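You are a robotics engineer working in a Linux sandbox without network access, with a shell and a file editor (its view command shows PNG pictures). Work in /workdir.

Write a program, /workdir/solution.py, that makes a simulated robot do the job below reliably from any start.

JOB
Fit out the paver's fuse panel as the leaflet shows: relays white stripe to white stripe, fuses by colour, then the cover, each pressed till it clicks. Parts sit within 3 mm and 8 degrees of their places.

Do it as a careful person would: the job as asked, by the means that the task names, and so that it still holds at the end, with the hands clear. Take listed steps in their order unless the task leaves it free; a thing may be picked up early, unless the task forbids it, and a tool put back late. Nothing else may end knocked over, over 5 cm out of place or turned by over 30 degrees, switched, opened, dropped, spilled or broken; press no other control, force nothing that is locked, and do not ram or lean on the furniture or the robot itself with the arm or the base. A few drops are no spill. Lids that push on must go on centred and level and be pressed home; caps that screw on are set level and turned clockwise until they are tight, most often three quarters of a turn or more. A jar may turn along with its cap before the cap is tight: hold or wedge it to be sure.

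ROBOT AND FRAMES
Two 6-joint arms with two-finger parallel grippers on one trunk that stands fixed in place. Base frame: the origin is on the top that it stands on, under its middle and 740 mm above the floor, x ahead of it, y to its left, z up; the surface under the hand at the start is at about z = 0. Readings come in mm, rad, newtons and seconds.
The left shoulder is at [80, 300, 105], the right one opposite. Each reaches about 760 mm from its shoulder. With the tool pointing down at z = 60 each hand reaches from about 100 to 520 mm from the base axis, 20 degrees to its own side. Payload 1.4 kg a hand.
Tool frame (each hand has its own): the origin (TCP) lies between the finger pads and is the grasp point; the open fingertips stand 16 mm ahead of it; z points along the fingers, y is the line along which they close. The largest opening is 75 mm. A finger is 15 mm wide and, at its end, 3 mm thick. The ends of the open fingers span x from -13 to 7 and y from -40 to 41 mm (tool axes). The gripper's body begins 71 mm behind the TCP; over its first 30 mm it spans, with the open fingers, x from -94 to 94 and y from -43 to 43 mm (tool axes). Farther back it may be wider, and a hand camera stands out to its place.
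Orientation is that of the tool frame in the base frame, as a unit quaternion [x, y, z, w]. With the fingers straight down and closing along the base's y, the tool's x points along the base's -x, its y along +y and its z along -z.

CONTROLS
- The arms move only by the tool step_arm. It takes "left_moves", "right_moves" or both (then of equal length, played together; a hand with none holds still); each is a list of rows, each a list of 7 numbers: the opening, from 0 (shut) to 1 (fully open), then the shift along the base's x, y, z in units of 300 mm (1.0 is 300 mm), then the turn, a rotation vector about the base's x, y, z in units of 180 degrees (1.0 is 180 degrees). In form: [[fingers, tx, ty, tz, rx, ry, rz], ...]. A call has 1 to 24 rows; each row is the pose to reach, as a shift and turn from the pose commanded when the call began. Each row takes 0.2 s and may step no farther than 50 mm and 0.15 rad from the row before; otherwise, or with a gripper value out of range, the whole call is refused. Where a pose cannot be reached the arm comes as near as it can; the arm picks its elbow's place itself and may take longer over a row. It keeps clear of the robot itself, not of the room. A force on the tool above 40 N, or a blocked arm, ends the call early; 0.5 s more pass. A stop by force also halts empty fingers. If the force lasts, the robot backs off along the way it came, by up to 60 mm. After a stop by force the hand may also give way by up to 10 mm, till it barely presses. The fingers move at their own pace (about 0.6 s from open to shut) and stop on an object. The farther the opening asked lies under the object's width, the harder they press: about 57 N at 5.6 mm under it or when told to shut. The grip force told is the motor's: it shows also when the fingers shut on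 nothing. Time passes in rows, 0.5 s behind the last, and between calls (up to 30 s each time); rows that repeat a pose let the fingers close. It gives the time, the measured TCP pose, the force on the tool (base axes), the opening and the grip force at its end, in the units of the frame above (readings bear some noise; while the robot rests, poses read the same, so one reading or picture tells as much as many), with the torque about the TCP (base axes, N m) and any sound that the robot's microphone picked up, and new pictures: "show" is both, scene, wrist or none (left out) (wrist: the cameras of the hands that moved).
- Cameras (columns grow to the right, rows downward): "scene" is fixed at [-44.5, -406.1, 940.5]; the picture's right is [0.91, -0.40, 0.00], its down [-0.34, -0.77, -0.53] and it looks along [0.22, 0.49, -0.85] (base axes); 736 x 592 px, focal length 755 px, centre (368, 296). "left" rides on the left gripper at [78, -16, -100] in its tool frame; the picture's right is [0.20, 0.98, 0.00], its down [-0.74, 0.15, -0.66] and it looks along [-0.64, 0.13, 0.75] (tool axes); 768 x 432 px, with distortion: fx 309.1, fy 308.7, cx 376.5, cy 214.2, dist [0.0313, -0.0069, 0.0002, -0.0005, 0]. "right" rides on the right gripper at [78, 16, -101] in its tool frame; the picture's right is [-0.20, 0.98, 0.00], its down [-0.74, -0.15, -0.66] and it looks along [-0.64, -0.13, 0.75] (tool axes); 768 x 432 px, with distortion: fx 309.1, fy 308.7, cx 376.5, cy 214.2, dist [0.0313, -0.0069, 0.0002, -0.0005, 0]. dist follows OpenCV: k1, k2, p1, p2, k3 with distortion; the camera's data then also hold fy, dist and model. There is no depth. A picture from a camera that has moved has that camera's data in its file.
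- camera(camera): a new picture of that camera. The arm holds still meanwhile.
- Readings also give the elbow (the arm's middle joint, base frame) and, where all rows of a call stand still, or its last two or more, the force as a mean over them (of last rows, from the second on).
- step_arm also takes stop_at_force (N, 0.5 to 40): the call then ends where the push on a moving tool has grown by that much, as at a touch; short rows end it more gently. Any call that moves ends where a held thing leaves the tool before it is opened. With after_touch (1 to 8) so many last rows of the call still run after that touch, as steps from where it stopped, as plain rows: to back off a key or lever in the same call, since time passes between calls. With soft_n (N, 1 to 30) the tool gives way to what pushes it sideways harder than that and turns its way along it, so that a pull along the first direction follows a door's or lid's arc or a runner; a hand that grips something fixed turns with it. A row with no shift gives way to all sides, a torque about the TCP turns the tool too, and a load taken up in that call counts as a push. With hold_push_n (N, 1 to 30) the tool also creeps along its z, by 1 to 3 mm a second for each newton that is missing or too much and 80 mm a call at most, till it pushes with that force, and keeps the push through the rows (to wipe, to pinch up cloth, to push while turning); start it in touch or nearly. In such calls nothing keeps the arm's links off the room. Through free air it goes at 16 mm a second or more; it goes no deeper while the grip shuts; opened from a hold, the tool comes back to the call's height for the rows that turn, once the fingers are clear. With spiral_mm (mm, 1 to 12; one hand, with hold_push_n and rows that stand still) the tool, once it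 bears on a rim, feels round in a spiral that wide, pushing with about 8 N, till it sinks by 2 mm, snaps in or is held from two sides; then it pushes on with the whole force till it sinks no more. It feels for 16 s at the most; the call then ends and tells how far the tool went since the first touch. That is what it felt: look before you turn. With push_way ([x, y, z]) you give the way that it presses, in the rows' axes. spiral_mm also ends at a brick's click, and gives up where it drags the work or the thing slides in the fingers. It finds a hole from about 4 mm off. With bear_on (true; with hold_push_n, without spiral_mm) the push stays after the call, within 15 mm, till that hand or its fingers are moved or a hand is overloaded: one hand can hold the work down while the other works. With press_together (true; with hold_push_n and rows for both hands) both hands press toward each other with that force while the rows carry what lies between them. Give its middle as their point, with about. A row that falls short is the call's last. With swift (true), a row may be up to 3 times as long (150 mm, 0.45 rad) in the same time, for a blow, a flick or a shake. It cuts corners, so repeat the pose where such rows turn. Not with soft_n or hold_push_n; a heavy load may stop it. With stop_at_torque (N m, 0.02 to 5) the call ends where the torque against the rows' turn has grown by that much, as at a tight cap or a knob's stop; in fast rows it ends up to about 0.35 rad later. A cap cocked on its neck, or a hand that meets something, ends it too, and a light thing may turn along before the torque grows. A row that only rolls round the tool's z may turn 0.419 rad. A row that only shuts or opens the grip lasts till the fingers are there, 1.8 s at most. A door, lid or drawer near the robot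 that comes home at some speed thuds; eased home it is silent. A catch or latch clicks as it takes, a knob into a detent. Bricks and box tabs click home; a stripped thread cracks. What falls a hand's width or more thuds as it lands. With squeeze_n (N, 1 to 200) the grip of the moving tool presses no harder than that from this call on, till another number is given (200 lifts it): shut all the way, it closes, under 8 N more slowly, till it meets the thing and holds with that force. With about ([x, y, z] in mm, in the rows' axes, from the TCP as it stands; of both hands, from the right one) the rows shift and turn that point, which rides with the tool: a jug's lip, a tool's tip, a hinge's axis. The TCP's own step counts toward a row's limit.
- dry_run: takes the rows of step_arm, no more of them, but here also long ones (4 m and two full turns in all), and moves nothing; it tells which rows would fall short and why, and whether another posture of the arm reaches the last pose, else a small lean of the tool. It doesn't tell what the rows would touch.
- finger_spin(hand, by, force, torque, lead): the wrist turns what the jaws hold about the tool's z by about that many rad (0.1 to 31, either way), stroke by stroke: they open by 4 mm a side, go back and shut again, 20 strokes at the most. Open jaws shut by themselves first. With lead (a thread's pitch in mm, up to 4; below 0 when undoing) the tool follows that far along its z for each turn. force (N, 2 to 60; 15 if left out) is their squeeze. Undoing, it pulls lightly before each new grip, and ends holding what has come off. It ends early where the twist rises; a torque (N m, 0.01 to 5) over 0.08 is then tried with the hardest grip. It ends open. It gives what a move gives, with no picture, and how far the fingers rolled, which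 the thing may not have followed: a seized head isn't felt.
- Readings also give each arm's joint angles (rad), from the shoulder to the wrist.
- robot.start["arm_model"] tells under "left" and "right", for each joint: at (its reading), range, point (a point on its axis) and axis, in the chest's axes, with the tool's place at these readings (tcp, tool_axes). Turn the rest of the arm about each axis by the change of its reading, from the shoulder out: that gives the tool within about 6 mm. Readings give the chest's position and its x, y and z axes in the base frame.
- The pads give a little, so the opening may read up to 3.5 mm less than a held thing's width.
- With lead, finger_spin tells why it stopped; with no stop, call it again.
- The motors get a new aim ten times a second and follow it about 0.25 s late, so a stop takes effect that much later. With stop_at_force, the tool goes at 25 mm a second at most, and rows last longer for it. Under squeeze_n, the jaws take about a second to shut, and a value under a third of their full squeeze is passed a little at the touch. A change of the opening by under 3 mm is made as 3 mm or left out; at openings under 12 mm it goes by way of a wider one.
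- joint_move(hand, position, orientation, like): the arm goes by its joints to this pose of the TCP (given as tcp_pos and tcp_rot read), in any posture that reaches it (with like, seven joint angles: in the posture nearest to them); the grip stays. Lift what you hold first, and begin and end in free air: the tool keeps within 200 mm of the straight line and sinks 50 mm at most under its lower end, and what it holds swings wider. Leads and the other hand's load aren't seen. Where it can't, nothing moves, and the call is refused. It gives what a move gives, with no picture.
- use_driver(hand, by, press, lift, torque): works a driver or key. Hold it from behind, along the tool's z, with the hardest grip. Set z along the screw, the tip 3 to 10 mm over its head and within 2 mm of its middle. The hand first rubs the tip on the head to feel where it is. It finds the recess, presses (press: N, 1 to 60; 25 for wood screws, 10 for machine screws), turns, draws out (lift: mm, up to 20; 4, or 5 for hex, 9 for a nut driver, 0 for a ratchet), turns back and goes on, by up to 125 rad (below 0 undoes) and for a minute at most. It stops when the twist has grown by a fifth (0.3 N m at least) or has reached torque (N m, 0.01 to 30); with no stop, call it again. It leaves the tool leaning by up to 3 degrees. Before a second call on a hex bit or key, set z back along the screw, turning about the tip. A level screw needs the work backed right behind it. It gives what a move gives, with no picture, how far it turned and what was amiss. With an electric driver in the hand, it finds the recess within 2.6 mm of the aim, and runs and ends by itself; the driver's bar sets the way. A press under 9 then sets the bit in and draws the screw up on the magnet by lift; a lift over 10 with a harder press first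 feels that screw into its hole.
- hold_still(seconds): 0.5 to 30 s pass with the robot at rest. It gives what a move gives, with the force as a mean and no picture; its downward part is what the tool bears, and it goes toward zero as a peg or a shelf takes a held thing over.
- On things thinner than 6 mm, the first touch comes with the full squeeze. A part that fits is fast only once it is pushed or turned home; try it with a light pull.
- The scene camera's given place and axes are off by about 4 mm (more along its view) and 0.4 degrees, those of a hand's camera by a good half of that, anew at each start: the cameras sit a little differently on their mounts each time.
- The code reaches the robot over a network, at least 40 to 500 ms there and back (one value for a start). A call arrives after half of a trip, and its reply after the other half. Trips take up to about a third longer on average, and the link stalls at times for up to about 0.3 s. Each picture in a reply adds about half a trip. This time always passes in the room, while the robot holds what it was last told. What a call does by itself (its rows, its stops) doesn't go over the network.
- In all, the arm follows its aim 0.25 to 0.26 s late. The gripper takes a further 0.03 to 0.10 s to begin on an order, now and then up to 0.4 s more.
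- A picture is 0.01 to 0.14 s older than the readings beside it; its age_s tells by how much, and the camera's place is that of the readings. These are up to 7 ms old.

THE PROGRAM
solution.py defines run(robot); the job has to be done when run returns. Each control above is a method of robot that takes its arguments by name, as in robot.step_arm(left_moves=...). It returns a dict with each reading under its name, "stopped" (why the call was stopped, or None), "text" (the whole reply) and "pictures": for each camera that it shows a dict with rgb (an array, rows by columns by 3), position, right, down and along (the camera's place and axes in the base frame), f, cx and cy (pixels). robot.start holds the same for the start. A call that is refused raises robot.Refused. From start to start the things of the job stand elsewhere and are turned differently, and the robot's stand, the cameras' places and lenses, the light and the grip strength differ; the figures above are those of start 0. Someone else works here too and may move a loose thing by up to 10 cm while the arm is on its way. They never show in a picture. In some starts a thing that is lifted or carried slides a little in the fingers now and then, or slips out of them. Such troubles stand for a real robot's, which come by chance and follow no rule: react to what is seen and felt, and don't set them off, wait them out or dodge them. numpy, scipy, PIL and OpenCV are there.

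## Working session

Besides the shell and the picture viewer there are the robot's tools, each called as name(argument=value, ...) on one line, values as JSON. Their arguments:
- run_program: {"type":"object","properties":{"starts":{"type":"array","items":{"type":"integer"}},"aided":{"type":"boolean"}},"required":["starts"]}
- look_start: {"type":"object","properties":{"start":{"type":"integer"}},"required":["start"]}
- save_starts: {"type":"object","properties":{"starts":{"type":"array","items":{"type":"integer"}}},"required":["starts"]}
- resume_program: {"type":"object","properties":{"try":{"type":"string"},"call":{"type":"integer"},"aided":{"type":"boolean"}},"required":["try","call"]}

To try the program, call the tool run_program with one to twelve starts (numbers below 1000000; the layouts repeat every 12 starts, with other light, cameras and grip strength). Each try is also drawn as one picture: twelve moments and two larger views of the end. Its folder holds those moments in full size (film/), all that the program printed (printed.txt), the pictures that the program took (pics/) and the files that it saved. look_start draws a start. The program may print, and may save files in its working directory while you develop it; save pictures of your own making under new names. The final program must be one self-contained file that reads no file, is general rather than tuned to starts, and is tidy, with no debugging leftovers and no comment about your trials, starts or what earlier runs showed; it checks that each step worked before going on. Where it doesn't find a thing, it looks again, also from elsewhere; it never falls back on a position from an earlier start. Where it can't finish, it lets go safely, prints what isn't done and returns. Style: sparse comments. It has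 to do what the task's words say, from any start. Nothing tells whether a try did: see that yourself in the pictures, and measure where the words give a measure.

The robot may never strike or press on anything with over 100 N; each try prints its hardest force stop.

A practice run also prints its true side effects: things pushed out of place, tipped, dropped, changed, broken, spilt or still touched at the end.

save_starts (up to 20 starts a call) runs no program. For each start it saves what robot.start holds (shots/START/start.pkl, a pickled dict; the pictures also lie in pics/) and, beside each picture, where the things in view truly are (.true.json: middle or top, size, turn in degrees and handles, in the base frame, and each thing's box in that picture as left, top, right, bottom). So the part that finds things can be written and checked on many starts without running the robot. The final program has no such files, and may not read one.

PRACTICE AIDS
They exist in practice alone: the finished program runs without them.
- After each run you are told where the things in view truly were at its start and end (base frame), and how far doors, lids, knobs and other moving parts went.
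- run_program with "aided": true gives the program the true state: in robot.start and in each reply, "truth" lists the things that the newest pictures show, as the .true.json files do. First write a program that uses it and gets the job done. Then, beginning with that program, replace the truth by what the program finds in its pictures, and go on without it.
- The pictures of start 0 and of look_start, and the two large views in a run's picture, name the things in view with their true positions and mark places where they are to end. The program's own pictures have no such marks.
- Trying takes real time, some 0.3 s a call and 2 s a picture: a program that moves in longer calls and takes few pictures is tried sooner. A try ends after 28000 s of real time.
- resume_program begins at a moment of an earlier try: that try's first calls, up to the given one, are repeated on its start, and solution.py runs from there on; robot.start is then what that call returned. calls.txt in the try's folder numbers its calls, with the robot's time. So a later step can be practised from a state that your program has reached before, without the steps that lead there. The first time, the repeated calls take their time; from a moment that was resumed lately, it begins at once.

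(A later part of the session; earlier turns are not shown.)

```bash
cd /workdir; cat src/j_work.py
```

```text
# ---------------------------------------------------------------- the work

# Heights over its seat at which a part meets the panel, and under which it has entered.
MOUTH = {FUSE: 12.4, RELAY: 9.5, COVER: 8.}
ENTERED = {FUSE: 7.8, RELAY: 7., COVER: 4.5}
PUSHES = {FUSE: (4, 8, 11, 14, 17, 20, 23, 26), RELAY: (5, 10, 15, 19, 23, 27, 31), COVER: (4, 9, 13, 17, 21, 25, 29)}
FEELS = [(0, 0), (0, 0), (0, 1.2), (0, -1.2), (1.2, 0), (-1.2, 0)]
PIVOT_LEAD = 10.
TIME_LIMIT = 5000.


class Fitter(Finder):
    """Carries out the steps, and checks each of them."""

    def holder(self, part):
        return next((arm for arm in self.arms if arm.part is part), None)

    def search(self, part):
        """Looks for a part round where it was last known, then all over the table."""
        self.views = []
        for distance in (200, 240, 280) if part.near is not None else ():
            with contextlib.suppress(Trouble):
                self.close_up(part.near, distance)
            if len(self.views) > 1:
                self.find([part])
            if part.pose is not None:
                return
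        self.survey()
        self.find([part])
        if part.pose is None:
            raise Trouble('it is nowhere to be seen')

    def recheck(self, part, view):
        """Updates the pose of a part that should lie where it did; gives how far it has changed."""
        shape, before = part.shape, part.pose
        evidence = [Evidence(view, shape, part.colour, part.middle(), 25)]
        odd, turn = apart(shape, before, nearest_rest(shape, before)) > 1, 200 / shape.radius
        pose, _ = fit_near(evidence, before, shape.middle, np.eye(3), [spaced(6, 3)] * 2 + [[0]] * 3 + [spaced(2.1 * turn, turn)],
                           (1.5, 1.5, odd, 2 * odd, 2 * odd, turn / 3))
        outline, filled, shown = quality(evidence, pose)
        say('recheck', part.name, apart(shape, before, pose), np.array([outline, filled, shown]), audit(part, pose))
        note(fit=(part.name, pose), before=before)
        confirmed = part.near is not None and norm(part.near - part.middle()) < 6
        if shown > .25 and outline * min(1., filled / .4) < (.25 if confirmed else .5):
            part.near, part.pose = part.middle(), None
            return np.inf
        part.place(pose if shown > .25 else before)
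        return apart(shape, before, part.pose)

    def held_evidence(self, arm):
        part, view, hand = arm.part, copy.copy(self.look(arm)), arm.pose()
        view.blind = np.zeros_like(view.blind)
        view.hide(apply(hand, hand_pieces(0)[2]), 2)
        note(hand=hand, before=part.held)
        return [Evidence(view, part.shape, part.colour, apply(hand @ part.held, part.shape.middle), 40)]

    def measure(self, arm, trust):
        """Finds out how a part lies between the fingers."""
        part = arm.part
        if abs(part.held[1, 2]) > .9 and part.shape is FUSE:
            part.held = shift(0, part.held[1, 2] * (arm.width + .7) / 2 - part.held[1, 3]) @ part.held
        elif not -4 < arm.width - span(part.shape, part.held) < 3:
            raise Trouble('it has slipped')
        held, found = fit_held(self.held_evidence(arm), arm.pose(), part.held, PINCH, trust)
        say('measure', part.name, apart(part.shape, part.held, held), 'lean %.0f' % lean(held), held[:3, 3].round(1), float(found), audit(part, arm.pose() @ held))
        note(fit=(part.name, arm.pose() @ held))
        if found < .35 or arm.width < 3.5:
            raise Trouble('it has slipped')
        part.held = held

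    def unmoved(self, arm):
        """Whether the held part lies in the fingers as it did; if not, it is measured anew, off the dark panel."""
        part = arm.part
        held, found = track_held(self.held_evidence(arm), arm.pose(), part.held)
        say('track', part.name, apart(part.shape, part.held, held), 'lean %.0f' % lean(held), held[:3, 3].round(1), float(found), audit(part, arm.pose() @ held))
        note(fit=(part.name, arm.pose() @ held))
        if arm.width > 3.5 and found > .42 and apart(part.shape, part.held, held) < 1.3 + part.shape.radius / 100:
            part.held = held
            return True
        if Room(PANEL).distances(arm.pose()[None, :3, 3] * (1, 1, 0)).min() < 0:
            arm.slide(raised(arm.pose(), max(0., 110 - arm.pose()[2, 3])), 10.)
            arm.slide(shift(-80) @ arm.pose(), hold=3)
        self.measure(arm, .7)
        return False

    def hover(self, arm, T, show='wrist'):
        self.travel(arm, arm.solve(raised(T, HOVER), 1.))
        with contextlib.suppress(Trouble):
            arm.reset()
        say('  reset', arm.aim - arm.q)
        arm.send([], 1, show)

    def carry(self, arm, T):
        """Brings the held part over a pose of the tool; tells whether it has stayed as it was in the fingers."""
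        self.hover(arm, T)
        return self.unmoved(arm)

    def descend(self, arm, T, heights, tip=FINGERTIPS, **options):
        for height in heights:
            goal = raised(T, height)
            arm.slide(goal, 8.)
            if apply(arm.pose(), tip)[2] - apply(goal, tip)[2] > 6:
                raise Trouble('something is in the way')
            arm.settle(goal, tip, **options)
            say('  down', height, gap(arm.pose() @ shift(*tip), goal @ shift(*tip)) * [1, 1, 1, 57, 57, 57])

    def rise(self, arm, **options):
        arm.slide(raised(arm.pose(), HOVER), 10., **options)

    def release(self, arm, pose, spare):
        part = arm.part
        part.pose, part.held, arm.part = pose, None, None
        arm.grip(min(arm.width + spare, 75.))
        self.rise(arm)

    def take(self, part, arm, goal):
        grip, opening = goal
        arm.opening = opening / 75
        self.hover(arm, part.pose @ grip.tool)
        if self.recheck(part, self.look(arm)) > 6:
            return
        T = part.pose @ grip.tool
        self.descend(arm, T, (26, 13), within=1.2, tries=2)
        self.descend(arm, T, (0,), within=1., tries=3)
        off = np.clip(apply(inv(arm.pose()) @ T, PAD) - PAD, -6, 6) * (1, 0, 1)
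        arm.grip(0, 6)
        say('gripped', arm.width, grip.span)
        if not -(15 if grip.span > 30 and part.shape is FUSE else 4) < arm.width - grip.span < 2.5:
            arm.grip(opening)
            raise Trouble('the fingers missed it')
        part.pose, part.held, arm.part = None, shift(*off) @ grip.held, part
        self.rise(arm, hold=3, show='wrist')
        self.measure(arm, .5)

    def drag(self, part, arm, goal):
        touch, way = goal
        arm.opening = 0.
        self.hover(arm, part.pose @ touch)
        if self.recheck(part, self.look(arm)) > 6:
            return
        T = part.pose @ touch
        self.descend(arm, T, (20, 6), within=1.5, tries=2)
        part.near, part.pose = part.middle() + way, None
        part.failures.append((arm, T))
        arm.slide(raised(T, -5), 3.)
        arm.follow([shift(*share * way) @ raised(T, -5) for share in np.linspace(0, 1, 13)[1:]])
        say('  dragged', gap(arm.pose(), T), arm.reply[arm.name + '_force'])
        self.rise(arm)

    def lower_and_release(self, part, arm, T):
        self.descend(arm, T, (16, 4), apply(part.held, part.shape.middle), within=2., tries=1)
        arm.slide(raised(T, -1.5), 2.)
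        self.release(arm, nearest_rest(part.shape, arm.pose() @ part.held), 16)

    def set_down(self, part, arm, pose):
        if self.carry(arm, pose @ inv(part.held)):
            self.lower_and_release(part, arm, pose @ inv(part.held))

    def pivot(self, part, arm, y):
        """Lets a loosely held fuse swing down; the soft arm has to lead its path to get the push."""
        if self.carry(arm, shift(PIVOT_GAP) @ pivot_path(part.held, y)[0]):
            path = pivot_path(part.held, y)
            self.descend(arm, shift(PIVOT_GAP) @ path[0], (12, 0), apply(part.held, (0, 0, FUSE.bottom)), within=1.5, tries=2)
            arm.grip(0, squeeze=2)
            arm.follow([shift(x) @ path[0] for x in np.linspace(PIVOT_GAP, -PIVOT_LEAD, 5)[1:]]
                       + [shift(-PIVOT_LEAD) @ T for T in path[1:]])
            say('  pivoted', gap(arm.pose(), path[-1]) * [1, 1, 1, 57, 57, 57], arm.reply[arm.name + '_finger_force'])
            arm.grip(0)
            part.held = pivoted(part.held)
            arm.slide(shift(6, 0, HOVER) @ arm.pose(), 10., hold=3, show='wrist')
            self.measure(arm, .25)

    def bear_down(self, arm, T, tip, forces, entered=np.inf):
        """Pushes harder and harder till there is a click; gives the heights over T at the first touch and afterwards."""
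        def miss():
            return apply(arm.pose(), tip) - apply(T, tip)

        clicks, heights = arm.clicks, []
        with contextlib.suppress(Trouble):
            for force in forces:
                arm.push(T, tip, force, hold=2)
                say('  push', force, gap(arm.pose() @ shift(*tip), T @ shift(*tip)) * [1, 1, 1, 57, 57, 57], arm.reply.get('heard'))
                heights.append(miss()[2])
                blocked = len(heights) > 2 and heights[-1] > entered
                if arm.clicks > clicks or blocked or heights[-1] < -7 or norm(miss()[:2]) > 11:
                    break
        arm.push(T, tip, 1., hold=2)
        return (heights + [miss()[2]])[0], miss()[2]

    def insert(self, part, arm, seat):
        shape, mouth = part.shape, MOUTH[part.shape]
        if not self.carry(arm, seat @ inv(part.held)):
            return

        def line_up(heights, **options):
            T, tip = shift(*feel) @ seat @ inv(part.held), apply(part.held, (0, 0, shape.bottom))
            self.descend(arm, T, heights, tip, lever=max(50., 1.6 * shape.radius), **options)
            return T, tip

        for attempt, feel in enumerate(FEELS):
            line_up((mouth + 5,) if attempt else (mouth + 18, mouth + 5), within=1.5, tries=2)
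            arm.send([], 2, 'wrist')
            if not self.unmoved(arm):
                return
            T, tip = line_up((mouth + 2.5,), within=.55, tries=12)
            clicks = arm.clicks
            arm.slide(raised(T, mouth - 3), 2.)
            touch, height = self.bear_down(arm, T, tip, PUSHES[shape], ENTERED[shape] + 2.5 * (attempt % 2))
            part.fitted = arm.clicks > clicks
            say('inserted', part.fitted, float(touch), gap(arm.pose() @ part.held, seat) * [1, 1, 1, 57, 57, 57])
            if part.fitted or -7 < height < ENTERED[shape] - 1:
                self.release(arm, seat if part.fitted else raised(seat, max(height, 0)), 17 if shape is COVER else 8)
                return None if part.fitted else self.press(part, arm, T, seat)
            # Where the part met the panel tells its distance from the camera better than a picture does.
            sight = unit(apply(part.held, shape.middle) - arm.eye()[:3, 3])
            early = touch - mouth - np.clip(touch - mouth, -.7, .7)
            part.held = shift(*sight * np.clip(early, -3, 2)) @ part.held
            arm.slide(raised(arm.pose(), 8), 4.)
        raise Trouble('it will not go in')

    def press(self, part, arm, T, seat):
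        """Presses a part that has entered its place home with the shut fingers."""
        top, clicks = frame(T[:3, :3], seat[:3, 3]) @ shift(*-FINGERTIPS), arm.clicks
        arm.grip(0)
        self.descend(arm, top, (MOUTH[part.shape] + 3,), within=.8, tries=6)
        arm.slide(raised(top, part.pose[2, 3] - seat[2, 3] - 1), 3.)
        self.bear_down(arm, top, FINGERTIPS, (4, 9, 14, 19, 23, 27, 30))
        part.fitted = arm.clicks > clicks
        say('pressed', part.fitted, gap(arm.pose(), top))
        self.rise(arm)
        if not part.fitted:
            raise Trouble('it did not click')
        part.pose = seat

    def put_away(self, arm):
        """Gets rid of a held part on a free spot, where it can be looked for."""
        part = arm.part
        for _ in range(3):
            step = Plan(self, part).anywhere(arm) if arm.part else NO_WAY
            if step.kind:
                part.failures.append((arm, step.tool))
                with contextlib.suppress(Trouble):
                    self.hover(arm, step.tool, None)
                    self.lower_and_release(part, arm, step.tool)

    def recover(self, arm, trouble):
        """Finds out whether a hand still has its part, and gets it into free air."""
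        part = arm.part
        if part:
            with contextlib.suppress(Trouble):
                arm.grip(0)
            if arm.width < 3.5:
                part.near, part.held, arm.part = arm.pose()[:3, 3] * (1, 1, 0), None, None
        if arm.pose()[2, 3] < 100:
            with contextlib.suppress(Trouble):
                self.rise(arm)
        if arm.part and 'slipped' in str(trouble):
            self.put_away(arm)

    def work_on(self, part):
        """Takes step after step with one part, till it is fitted or has given trouble too often."""
        troubles = 0
        for _ in range(24):
            if part.fitted or troubles > 2 or max(arm.reply['time_s'] for arm in self.arms) > TIME_LIMIT:
                break
            step = NO_WAY
            try:
                if part.pose is None and part.held is None:
                    self.search(part)
                step = Plan(self, part).next_step(self.holder(part))
                if step.kind is None:
                    part.near, part.pose = part.near if part.pose is None else part.middle(), None
                    raise Trouble('there is no way to bring it to its place')
                say('==', part.name, step.kind, step.arm.name, float(step.cost), step.tool[:3, 3].round(), 'tilt %.0f' % angle(step.tool[:3, 2], -UP), 't=%d' % step.arm.reply['time_s'])
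                getattr(self, step.kind)(part, step.arm, step.goal)
            except Trouble as trouble:
                print(f'{part.name}: {trouble}')
                troubles += .3 if isinstance(trouble, Barred) else 1
                if step.kind:
                    part.failures.append((step.arm, step.tool))
                    self.recover(step.arm, trouble)
        if self.holder(part):
            self.put_away(self.holder(part))

    def do_job(self):
        self.locate_panel()
        self.survey()
        self.find_fixtures()
        self.find(self.parts)
        say('found', [(part.name[:3], part.pose is not None and audit(part, part.pose)) for part in self.parts])
        missing = [part for part in self.parts if part.pose is None]
        if missing:
            self.survey()
            self.find(missing)
        relays, fuses, cover = ([part for part in self.parts if part.shape is shape] for shape in (RELAY, FUSE, COVER))
        for part in relays * 3 + fuses * 3 + relays + fuses:
            self.work_on(part)
        if all(part.fitted for part in relays + fuses):
            for part in cover * 3:
                self.work_on(part)


def run(robot):
    fitter = Fitter(robot)
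    fitter.parts = ([Part(RELAY, *place) for place in zip(SOCKET_COLOURS, SOCKET_Y)]
                    + [Part(FUSE, *place) for place in zip(SLOT_COLOURS, SLOT_Y)] + [Part(COVER, 'dark')])
    note(fitter=watch(fitter))
    try:
        fitter.do_job()
    except Trouble as trouble:
        print(trouble)
    for arm in fitter.arms:
        with contextlib.suppress(Trouble):
            fitter.park(arm)
    missing = [part.name for part in fitter.parts if not part.fitted]
    print('Not fitted: ' + ', '.join(missing) if missing else 'The panel is fitted out.')
```

```bash
cd /workdir; cat src/g_bench.py src/h_find.py
```

```text
# ---------------------------------------------------------------- looking round

TABLE = box(ORIGIN, (-3000, -3000, -500), (3000, 3000, 0))
PANEL = [box(ORIGIN, (-55, -165, -9), (55, 165, 10)), box(ORIGIN, (-29.5, -126.5, 0), (29.5, 126.5, 28)),
         box(ORIGIN, (-26, -122.5, 0), (26, 122.5, BLOCK_TOP)), box(ORIGIN, (-7, -144, 0), (7, 144, 31))]
BACK_OF_BENCH = [box(ORIGIN, (275, -1500, 0), (1500, 1500, 215)), box(ORIGIN, (412, -1500, 0), (1500, 1500, 1500))]
CLUTTER = box(ORIGIN, (-3000, -3000, 0), (3000, 3000, 45))
LEAFLET_ROOM = box(shift(55) @ frame(ry(25)), (0, -420, -50), (300, 260, 310))


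class Bench:
    """What is known of the work place, and the ways to learn more."""

    def __init__(self, robot):
        self.robot = robot
        self.arms = [Arm(robot, 'left'), Arm(robot, 'right')]
        self.stand = np.eye(4)
        self.fixtures, self.unseen = [], [LEAFLET_ROOM]
        self.parts, self.views = [], []
        self.rng = np.random.default_rng(1)

    def part_boxes(self, without=None):
        return [box(part.pose, part.shape.foot, part.shape.hi + .3)
                for part in self.parts if part is not without and part.pose is not None]

    def boxes(self, without=None):
        fixed = [TABLE, *PANEL, *BACK_OF_BENCH, *self.fixtures, *self.unseen, *robot_boxes(self.stand)]
        return fixed + self.part_boxes(without)

    def other(self, arm):
        return self.arms[arm is self.arms[0]]

    def room(self, arm):
        return Room([*self.boxes(), CLUTTER, *arm_boxes(self.other(arm))])

    def travel(self, arm, q, margin=15., **options):
        if q is None:
            raise Trouble('out of reach')
        if q is not arm.home:
            self.park(self.other(arm))
        if arm.lost:
            arm.reset()
        for share in (1, 3, .3):
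            path = route(arm, q, self.room(arm), share * margin)
            with contextlib.suppress(Barred):
                if path:
                    return arm.send(arm.lead(path), wary=True, **options)
        raise Barred('there is no clear way')

    def park(self, arm):
        if np.abs(arm.q - arm.home).max() > 5:
            self.travel(arm, arm.home, hold=0)

    def look(self, arm):
        """Takes a picture, and lets the panel in it improve the arm's calibration."""
        view = arm.view()
        view.screens = arm_boxes(self.other(arm))
        F = arm.predict(view.q)[1]
        F = F[:3] + np.cross(F[3:].T, -view.pose[:3, 3]).T
        reach = 2.5 * np.sqrt(np.trace(F @ arm.doubt @ F.T))
        held = [box(arm.pose() @ arm.part.held, arm.part.shape.foot, arm.part.shape.hi, 2.)] if arm.part else []
        fitted = Room([TABLE, *held, *self.part_boxes()])
        usable = view.sees(view.project(MARKS[:, :3])) & ~fitted.hides(view.pose[:3, 3], MARKS[:, :3])
        if reach > 25:
            panel = find_panel(view, self.stand)
            if panel is not None:
                view.pose, reach, usable = inv(panel) @ view.pose, 8., np.ones(len(MARKS), bool)
        sighting = sight_panel(view, usable, reach) if reach <= 25 and usable.sum() >= 8 else None
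        if sighting is not None:
            say('sight', arm.name, 'reach', reach, gap(sighting[0] @ inv(arm.eye()), arm.pose(view.q)) * [1, 1, 1, 57, 57, 57])
            sighted, info = sighting
            weight = np.linalg.solve(np.eye(6) + info * np.repeat([.3, .0012], 3) ** 2, info)
            arm.sightings.append((view.q, sighted, weight))
            arm.calibrate()
        view.pose = arm.predict(view.q)[0]
        note(pose=view.pose, q=view.q)
        return view

    def locate_panel(self):
        """Draws both hands in and finds the panel, which is the frame for all that follows."""
        views = [View(self.robot.start['pictures']['scene'])]
        for arm in self.arms:
            views.append(arm.view())
            arm.reset()
            arm.opening = 0.
        for turn in (0, -30, -55, -10):
            for arm in self.arms:
                arm.send(arm.lead([arm.posture(turn, 200, 205, 12)]), hold=2)
            for attempt in range(2):
                panel = next((T for T in (find_panel(view, self.stand) for view in views) if T is not None), None)
                if panel is not None:
                    self.stand = self.arms[0].stand = self.arms[1].stand = inv(panel)
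                    return self.choose_homes()
                views = [arm.view() for arm in self.arms] if attempt == 0 else []
        raise Trouble('the panel is nowhere to be seen')

    def choose_homes(self):
        room = Room(self.boxes())
        for arm in self.arms:
            homes = [arm.posture(65, out, height, 17) for out, height in ((290, 220), (240, 270), (190, 280))]
            homes = np.clip(homes, arm.limits[:, 0] + 3, arm.limits[:, 1] - 3)
            arm.home = max(homes, key=lambda q: min(room.gaps(arm, q, 40).min(), 40))

    def lookouts(self, arm, count, targets, distance, margin):
        """Safe joint angles that put one of the targets in the clear part of the hand's picture."""
        room, found = self.room(arm), []
        for _ in range(60 * count):
            target = targets[self.rng.integers(len(targets))]
            swing = heading(target - apply(arm.base(), (60, 300 * arm.side, 0)))
            yaw, pitch, roll, right, down, far = self.rng.uniform(
                (-115, -25, -25, -.6, -.5, distance[0]), (115, 35, 25, .6, -.25, distance[1]))
            T = tool(target, swing + yaw, pitch, roll) @ shift(*-apply(arm.eye(), far * unit(np.array([right, down, 1]))))
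            q = arm.solve(T, 6.)
            if q is not None and room.gaps(arm, q, 40).min() > margin:
                found.append(q)
                if len(found) == count:
                    break
        return found

    def cells(self):
        """Places on the table within reach of a hand."""
        cells = grid(np.arange(-500, 200, 25), np.arange(-600, 601, 25), 12).reshape(-1, 3)
        x, y, _ = apply(inv(self.stand), cells).T
        inside = (x > -40) & (np.abs(y) < 520) & (np.hypot(x - 60, np.abs(y) - 300) < 620)
        return cells[inside & (Room(robot_boxes(self.stand)).distances(cells).min(0) > 0)]

    def coverage(self, arm, qs, cells):
        """How well each cell shows from each set of joint angles."""
        view = arm.blinkered(self.robot.start['pictures'][arm.name], 0, 12)
        screens = Room(PANEL[:3] + robot_boxes(self.stand) + arm_boxes(self.other(arm)))
        for q in qs:
            view.pose = arm.pose(q) @ arm.eye()
            rays = view.pose[:3, 3] - cells
            shown = view.sees(view.project(cells)) & ~screens.hides(view.pose[:3, 3], cells)
            yield shown * np.minimum(1, (350 / norm(rays, axis=1)) ** 2 * (unit(rays)[:, 2] / .7) ** 2)

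    def explore(self, arm, cells, need):
        """Takes pictures till the arm is calibrated and the cells on its side have been seen."""
        self.park(self.other(arm))
        own = apply(inv(self.stand), cells)[:, 1] * arm.side > -40
        qs = self.lookouts(arm, 120, cells[own], (240, 380), 30) if own.any() else []
        if len(arm.sightings) < 9:
            qs += self.lookouts(arm, 80, MARKS[:18, :3], (200, 330), 30)
        shown = list(self.coverage(arm, qs, np.vstack([MARKS[:, :3], cells])))
        noise = np.diag(np.repeat([.5, .002], 3) ** 2)

        def gain(k):
            marks, table = shown[k][:len(MARKS)], shown[k][len(MARKS):]
            value = 15 * np.minimum(table, need)[own].sum() / max(own.sum(), 1)
            if len(arm.sightings) < 9 and (marks > .6).sum() >= 16:
                F = arm.predict(qs[k])[1]
                value += 1 + .3 * np.linalg.slogdet(np.linalg.solve(noise, F @ arm.doubt @ F.T + noise))[1]
                value += marks.sum() * (not arm.sightings)
            return value

        for _ in range(min(24, len(qs))):
            gains = np.array([gain(k) for k in range(len(qs))])
            if gains.max() < .45:
                break
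            k = int(np.argmax(gains * (1 - norm(np.array(qs) - arm.q, axis=1) / 500)))
            q, table = qs.pop(k), shown.pop(k)[len(MARKS):]
            with contextlib.suppress(Trouble):
                self.travel(arm, q, 25, hold=3, show='wrist')
                self.views.append(self.look(arm))
                need -= np.minimum(table, need)

    def survey(self):
        cells = self.cells()
        need = np.full(len(cells), 2.)
        for arm in self.arms[::-1]:
            self.explore(arm, cells, need)
            if len(arm.sightings) < 5:
                raise Trouble('the panel shows too badly to calibrate the arms on')
        say('views', len(self.views), 'uncovered', int((need > 1).sum()), 'of', len(cells))
        true = np.array([arm.pose(arm.start)[:3, 3] for arm in self.arms])
        read = np.array([chain(arm.start, arm.side)[0][:3, 3] for arm in self.arms])
        R = rz(heading(true[0] - true[1]) - heading(read[0] - read[1]))
        self.stand = frame(R, (true.mean(0) - R @ read.mean(0)) * (1, 1, 0))
        for view in self.views:
            view.pose = view.arm.predict(view.q)[0]

    def close_up(self, point, distance):
        """Adds a picture of a point, from another side than the other views."""
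        best, screens = [], Room(PANEL[:3] + robot_boxes(self.stand))
        for arm in self.arms:
            for q in self.lookouts(arm, 40, [point], (distance, distance + 90), 18):
                eye = (arm.pose(q) @ arm.eye())[:3, 3]
                if not screens.hides(eye, point[None] + 4 * UP)[0]:
                    novelty = min([60.] + [angle(eye - point, view.pose[:3, 3] - point) for view in self.views])
                    busy = np.abs(self.other(arm).q - self.other(arm).home).max() > 5
                    value = (novelty - norm(eye - point) / 4 - abs(angle(eye - point, UP) - 30) / 1.5
                             - norm(q - arm.q) / 12 - 20 * busy)
                    best.append((value, arm, q))
        if not best:
            raise Trouble('no place to look from')
        _, arm, q = max(best, key=first)
        self.travel(arm, q, hold=3, show='wrist')
        self.views.append(self.look(arm))


# ---------------------------------------------------------------- finding things

CHART_X, CHART_Y = np.arange(-520., 270., 4.), np.arange(-640., 640., 4.)
LEVELS = (4., 14., 26., 40.)


class Finder(Bench):
    """Finds the rack, the leaflet and the parts in the pictures."""

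    def screens(self, view):
        return Room(PANEL[:3] + self.fixtures + robot_boxes(self.stand) + view.screens)

    def clarity(self, view, points):
        """How well each point shows in a view; zero where it is hidden."""
        eye = view.pose[:3, 3]
        shown = ((points - eye) @ view.pose[:3, 2] > 40) & view.sees(view.project(points))
        shown[shown] = ~self.screens(view).hides(eye, points[shown])
        return shown * (250 / norm(eye - points, axis=1)) ** 2 * np.maximum(unit(eye - points)[:, 2], 0)

    def witnesses(self, points, count):
        """The views that show some points best, from different sides."""
        sights, chosen = [view.pose[:3, 3] - points.mean(0) for view in self.views], []
        values = np.array([self.clarity(view, points) for view in self.views])
        values = values.mean(1) * (values > 0).mean(1)
        while len(chosen) < count and values.max() > .02:
            k = int(values.argmax())
            chosen.append(self.views[k])
            values *= [min(1., angle(sight, sights[k]) / 25) ** 2 for sight in sights]
        return chosen

    def chart(self, paints, levels):
        """Per paint and level, a map of how well the views agree that the paint is there."""
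        cells = np.array([grid(CHART_X, CHART_Y, z) for z in levels])
        total, maps = np.full(cells.shape[:3], .03), {paint: np.zeros(cells.shape[:3]) for paint in paints}
        for view in self.views:
            pixels, masks = view.project(cells), paint_masks(view)
            weight = view.sees(pixels) * 1.
            weight[weight > 0] = np.sqrt(self.clarity(view, cells[weight > 0]))
            total += weight
            for paint in paints:
                maps[paint] += weight * view.sample(pixels, masks[paint]().astype(np.float32))
        return {paint: (maps[paint] / total).astype(np.float32) for paint in paints}

    def find_bar(self, shape, colour, patches):
        """A long flat thing on the table, from a pattern of (paint, weight, half width, from, to) on its top."""
        top, yaws = -shape.lo[2], range(0, 180, 6)
        maps = self.chart({patch[0] for patch in patches}, [top])
        offsets, cells = grid(*[np.arange(-160., 161., 4.)] * 2, 0), grid(CHART_X, CHART_Y, top)
        match = np.zeros((len(yaws), *cells.shape[:2]))
        for layer, yaw in zip(match, yaws):
            x, y, _ = np.abs(np.moveaxis(offsets @ rz(yaw), -1, 0))
            for paint, weight, half, near, far in patches:
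                kernel = ((x < half) & (y >= near) & (y < far)).astype(np.float32)
                layer += weight * cv2.filter2D(maps[paint][0], -1, kernel / kernel.sum())
        match[:, apply(inv(self.stand), cells)[..., 0] < -30] = -1
        best = (.3, None)
        for _ in range(6):
            k, i, j = np.unravel_index(match.argmax(), match.shape)
            match[:, norm(cells - cells[i, j], axis=2) < 50] = -1
            pose = frame(rz(yaws[k]), cells[i, j])
            views = self.witnesses(apply(pose, corners(shape.lo, shape.hi) * (1, 1, 0)), 5)
            if views and best[0] < .55:
                evidence = [Evidence(view, shape, colour, apply(pose, shape.middle), 30) for view in views]
                fits = [refine(evidence, pose @ shift(0, y), (4, 4, 0, 0, 0, 2), (3., 1.5, .5)) for y in (-12, 0, 12)]
                pose = max(fits, key=second)[0]
                say('bar', colour, pose[:3, 3], heading(pose[:, 0]), np.array(quality(evidence, pose)), len(views))
                best = max(best, (quality(evidence, pose)[0] * (1 - .25 * (len(views) == 1)), pose), key=first)
        return best[1]

    def find_fixtures(self):
        """Puts the true leaflet and rack in the place of the room that was kept free for them."""
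        seeds = np.array([frame(rz(yaw), (x, y, 0)) @ frame(ry(-60))
                          for x in range(50, 230, 15) for y in range(-300, 300, 20) for yaw in range(-35, 36, 7)])
        board = grid(np.arange(100, 201, 50), np.arange(-300, 201, 100), 60).reshape(-1, 3)
        evidence = [Evidence(view, LEAFLET, 'pale', board.mean(0), 300) for view in self.witnesses(board, 6)]
        if evidence:
            pose = max((refine(evidence, seed, (8, 12, 0, 0, 0, 4), (8., 4., 2., 1.))
                        for seed in best_seeds(evidence, seeds, 3, 10.)), key=second)[0]
            say('leaflet', pose[:3, 3], heading(pose[:, 0]), np.array(quality(evidence, pose)))
            if quality(evidence, pose)[0] > .2:
                self.fixtures.append(box(pose, (0, -214, -160), (308, 214, 0), 3.))
                self.fixtures.append(box(pose @ frame(ry(60)), (0, -214, 0), (200, 214, 6), 3.))
                self.unseen.pop()
        pose = self.find_bar(RACK, 'pale', [('pale', 2, 20, 0, 118), ('pale', -2, 40, 0, 150)])
        if pose is not None:
            self.fixtures += [box(pose, RACK.lo, RACK.hi), box(pose, (-21, -138, -18), (21, 138, -13)),
                              box(pose, (-6, -133, -18), (6, 133, -8))]

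    def judge(self, part, point):
        """Fits a part near a point; gives its merit and its pose."""
        views = self.witnesses(point + corners((-10, -10, 2), (10, 10, 8)), 4)
        if not views:
            return 0., ORIGIN
        evidence = [Evidence(view, part.shape, part.colour, point) for view in views]
        pose = fit_loose(evidence, point)
        outline, filled, _ = quality(evidence, pose)
        say('  fit', part.name, apply(pose, part.shape.middle), pose[:3, 2], len(views), float(outline), float(filled))
        odd = apart(part.shape, pose, nearest_rest(part.shape, pose)) > 1
        return outline * min(1., filled / .6) * (1 - .15 * odd) * (1 - .25 * (len(views) == 1)), pose

    def candidates(self, part, maps, taken):
        """Points where the views agree on a part's colour, the likeliest first."""
        size, power = (3, 1) if part.shape is FUSE else (5, 4 if part.colour == 'grey' else 2)
        likely = np.array([(cv2.blur(level, (size,) * 2) - 1.2 * cv2.blur(level, (3 * size + 6,) * 2)) * (1 - z / 120)
                           for level, z in zip(maps[part.colour] ** power, LEVELS)])
        if part.shape is RELAY:
            likely *= .3 + .7 * ramp(cv2.dilate(cv2.blur(maps['brass'][1], (2, 2)), np.ones((13, 13))), .05, .3)
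        k, i, j = np.nonzero(likely > .04)
        points = np.c_[CHART_X[i], CHART_Y[j], np.array(LEVELS)[k]]
        values = likely[k, i, j] * ramp(taken.distances(points).min(0), -4, 3 if part.shape is FUSE else 12)
        if part.near is not None:
            values *= 1 + 4 * ramp(norm((points - part.near)[:, :2], axis=1), 120, 30)
        while values.max(initial=0) > .04:
            point = points[values.argmax()]
            say('  try', part.name, point, float(values.max()))
            values[norm((points - point)[:, :2], axis=1) < 22] = 0
            yield point

    def find_small(self, parts):
        maps, fits = self.chart({'brass'} | {part.colour for part in parts}, LEVELS), {}
        for part in parts:
            shape, best = part.shape, (.33, None)
            taken = Room(PANEL + self.fixtures + robot_boxes(self.stand) + self.part_boxes())
            solids = Room([TABLE, *taken.boxes])
            for point in itertools.islice(self.candidates(part, maps, taken), 24):
                key = (part.name, *point)
                merit, pose = fits[key] = fits.get(key) or self.judge(part, point)
                floats = solids.distances(apply(pose, shape.hull)).min() > 6
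                if solids.distances(apply(pose, shape.middle)[None]).min() > .6 * shape.half.min():
                    best = max(best, (merit * (1 - .3 * floats), pose), key=first)
                if best[0] > .5:
                    break
            part.place(best[1])

    def find(self, parts):
        for part in parts:
            if part.shape is COVER:
                part.pose = self.find_bar(COVER, 'dark', [('yellow', 1, 20, 82, 112), ('dark', .5, 26, 0, 76)])
        small = [part for part in parts if part.shape is not COVER]
        if small:
            self.find_small(sorted(small, key=lambda part: part.shape is RELAY))
```

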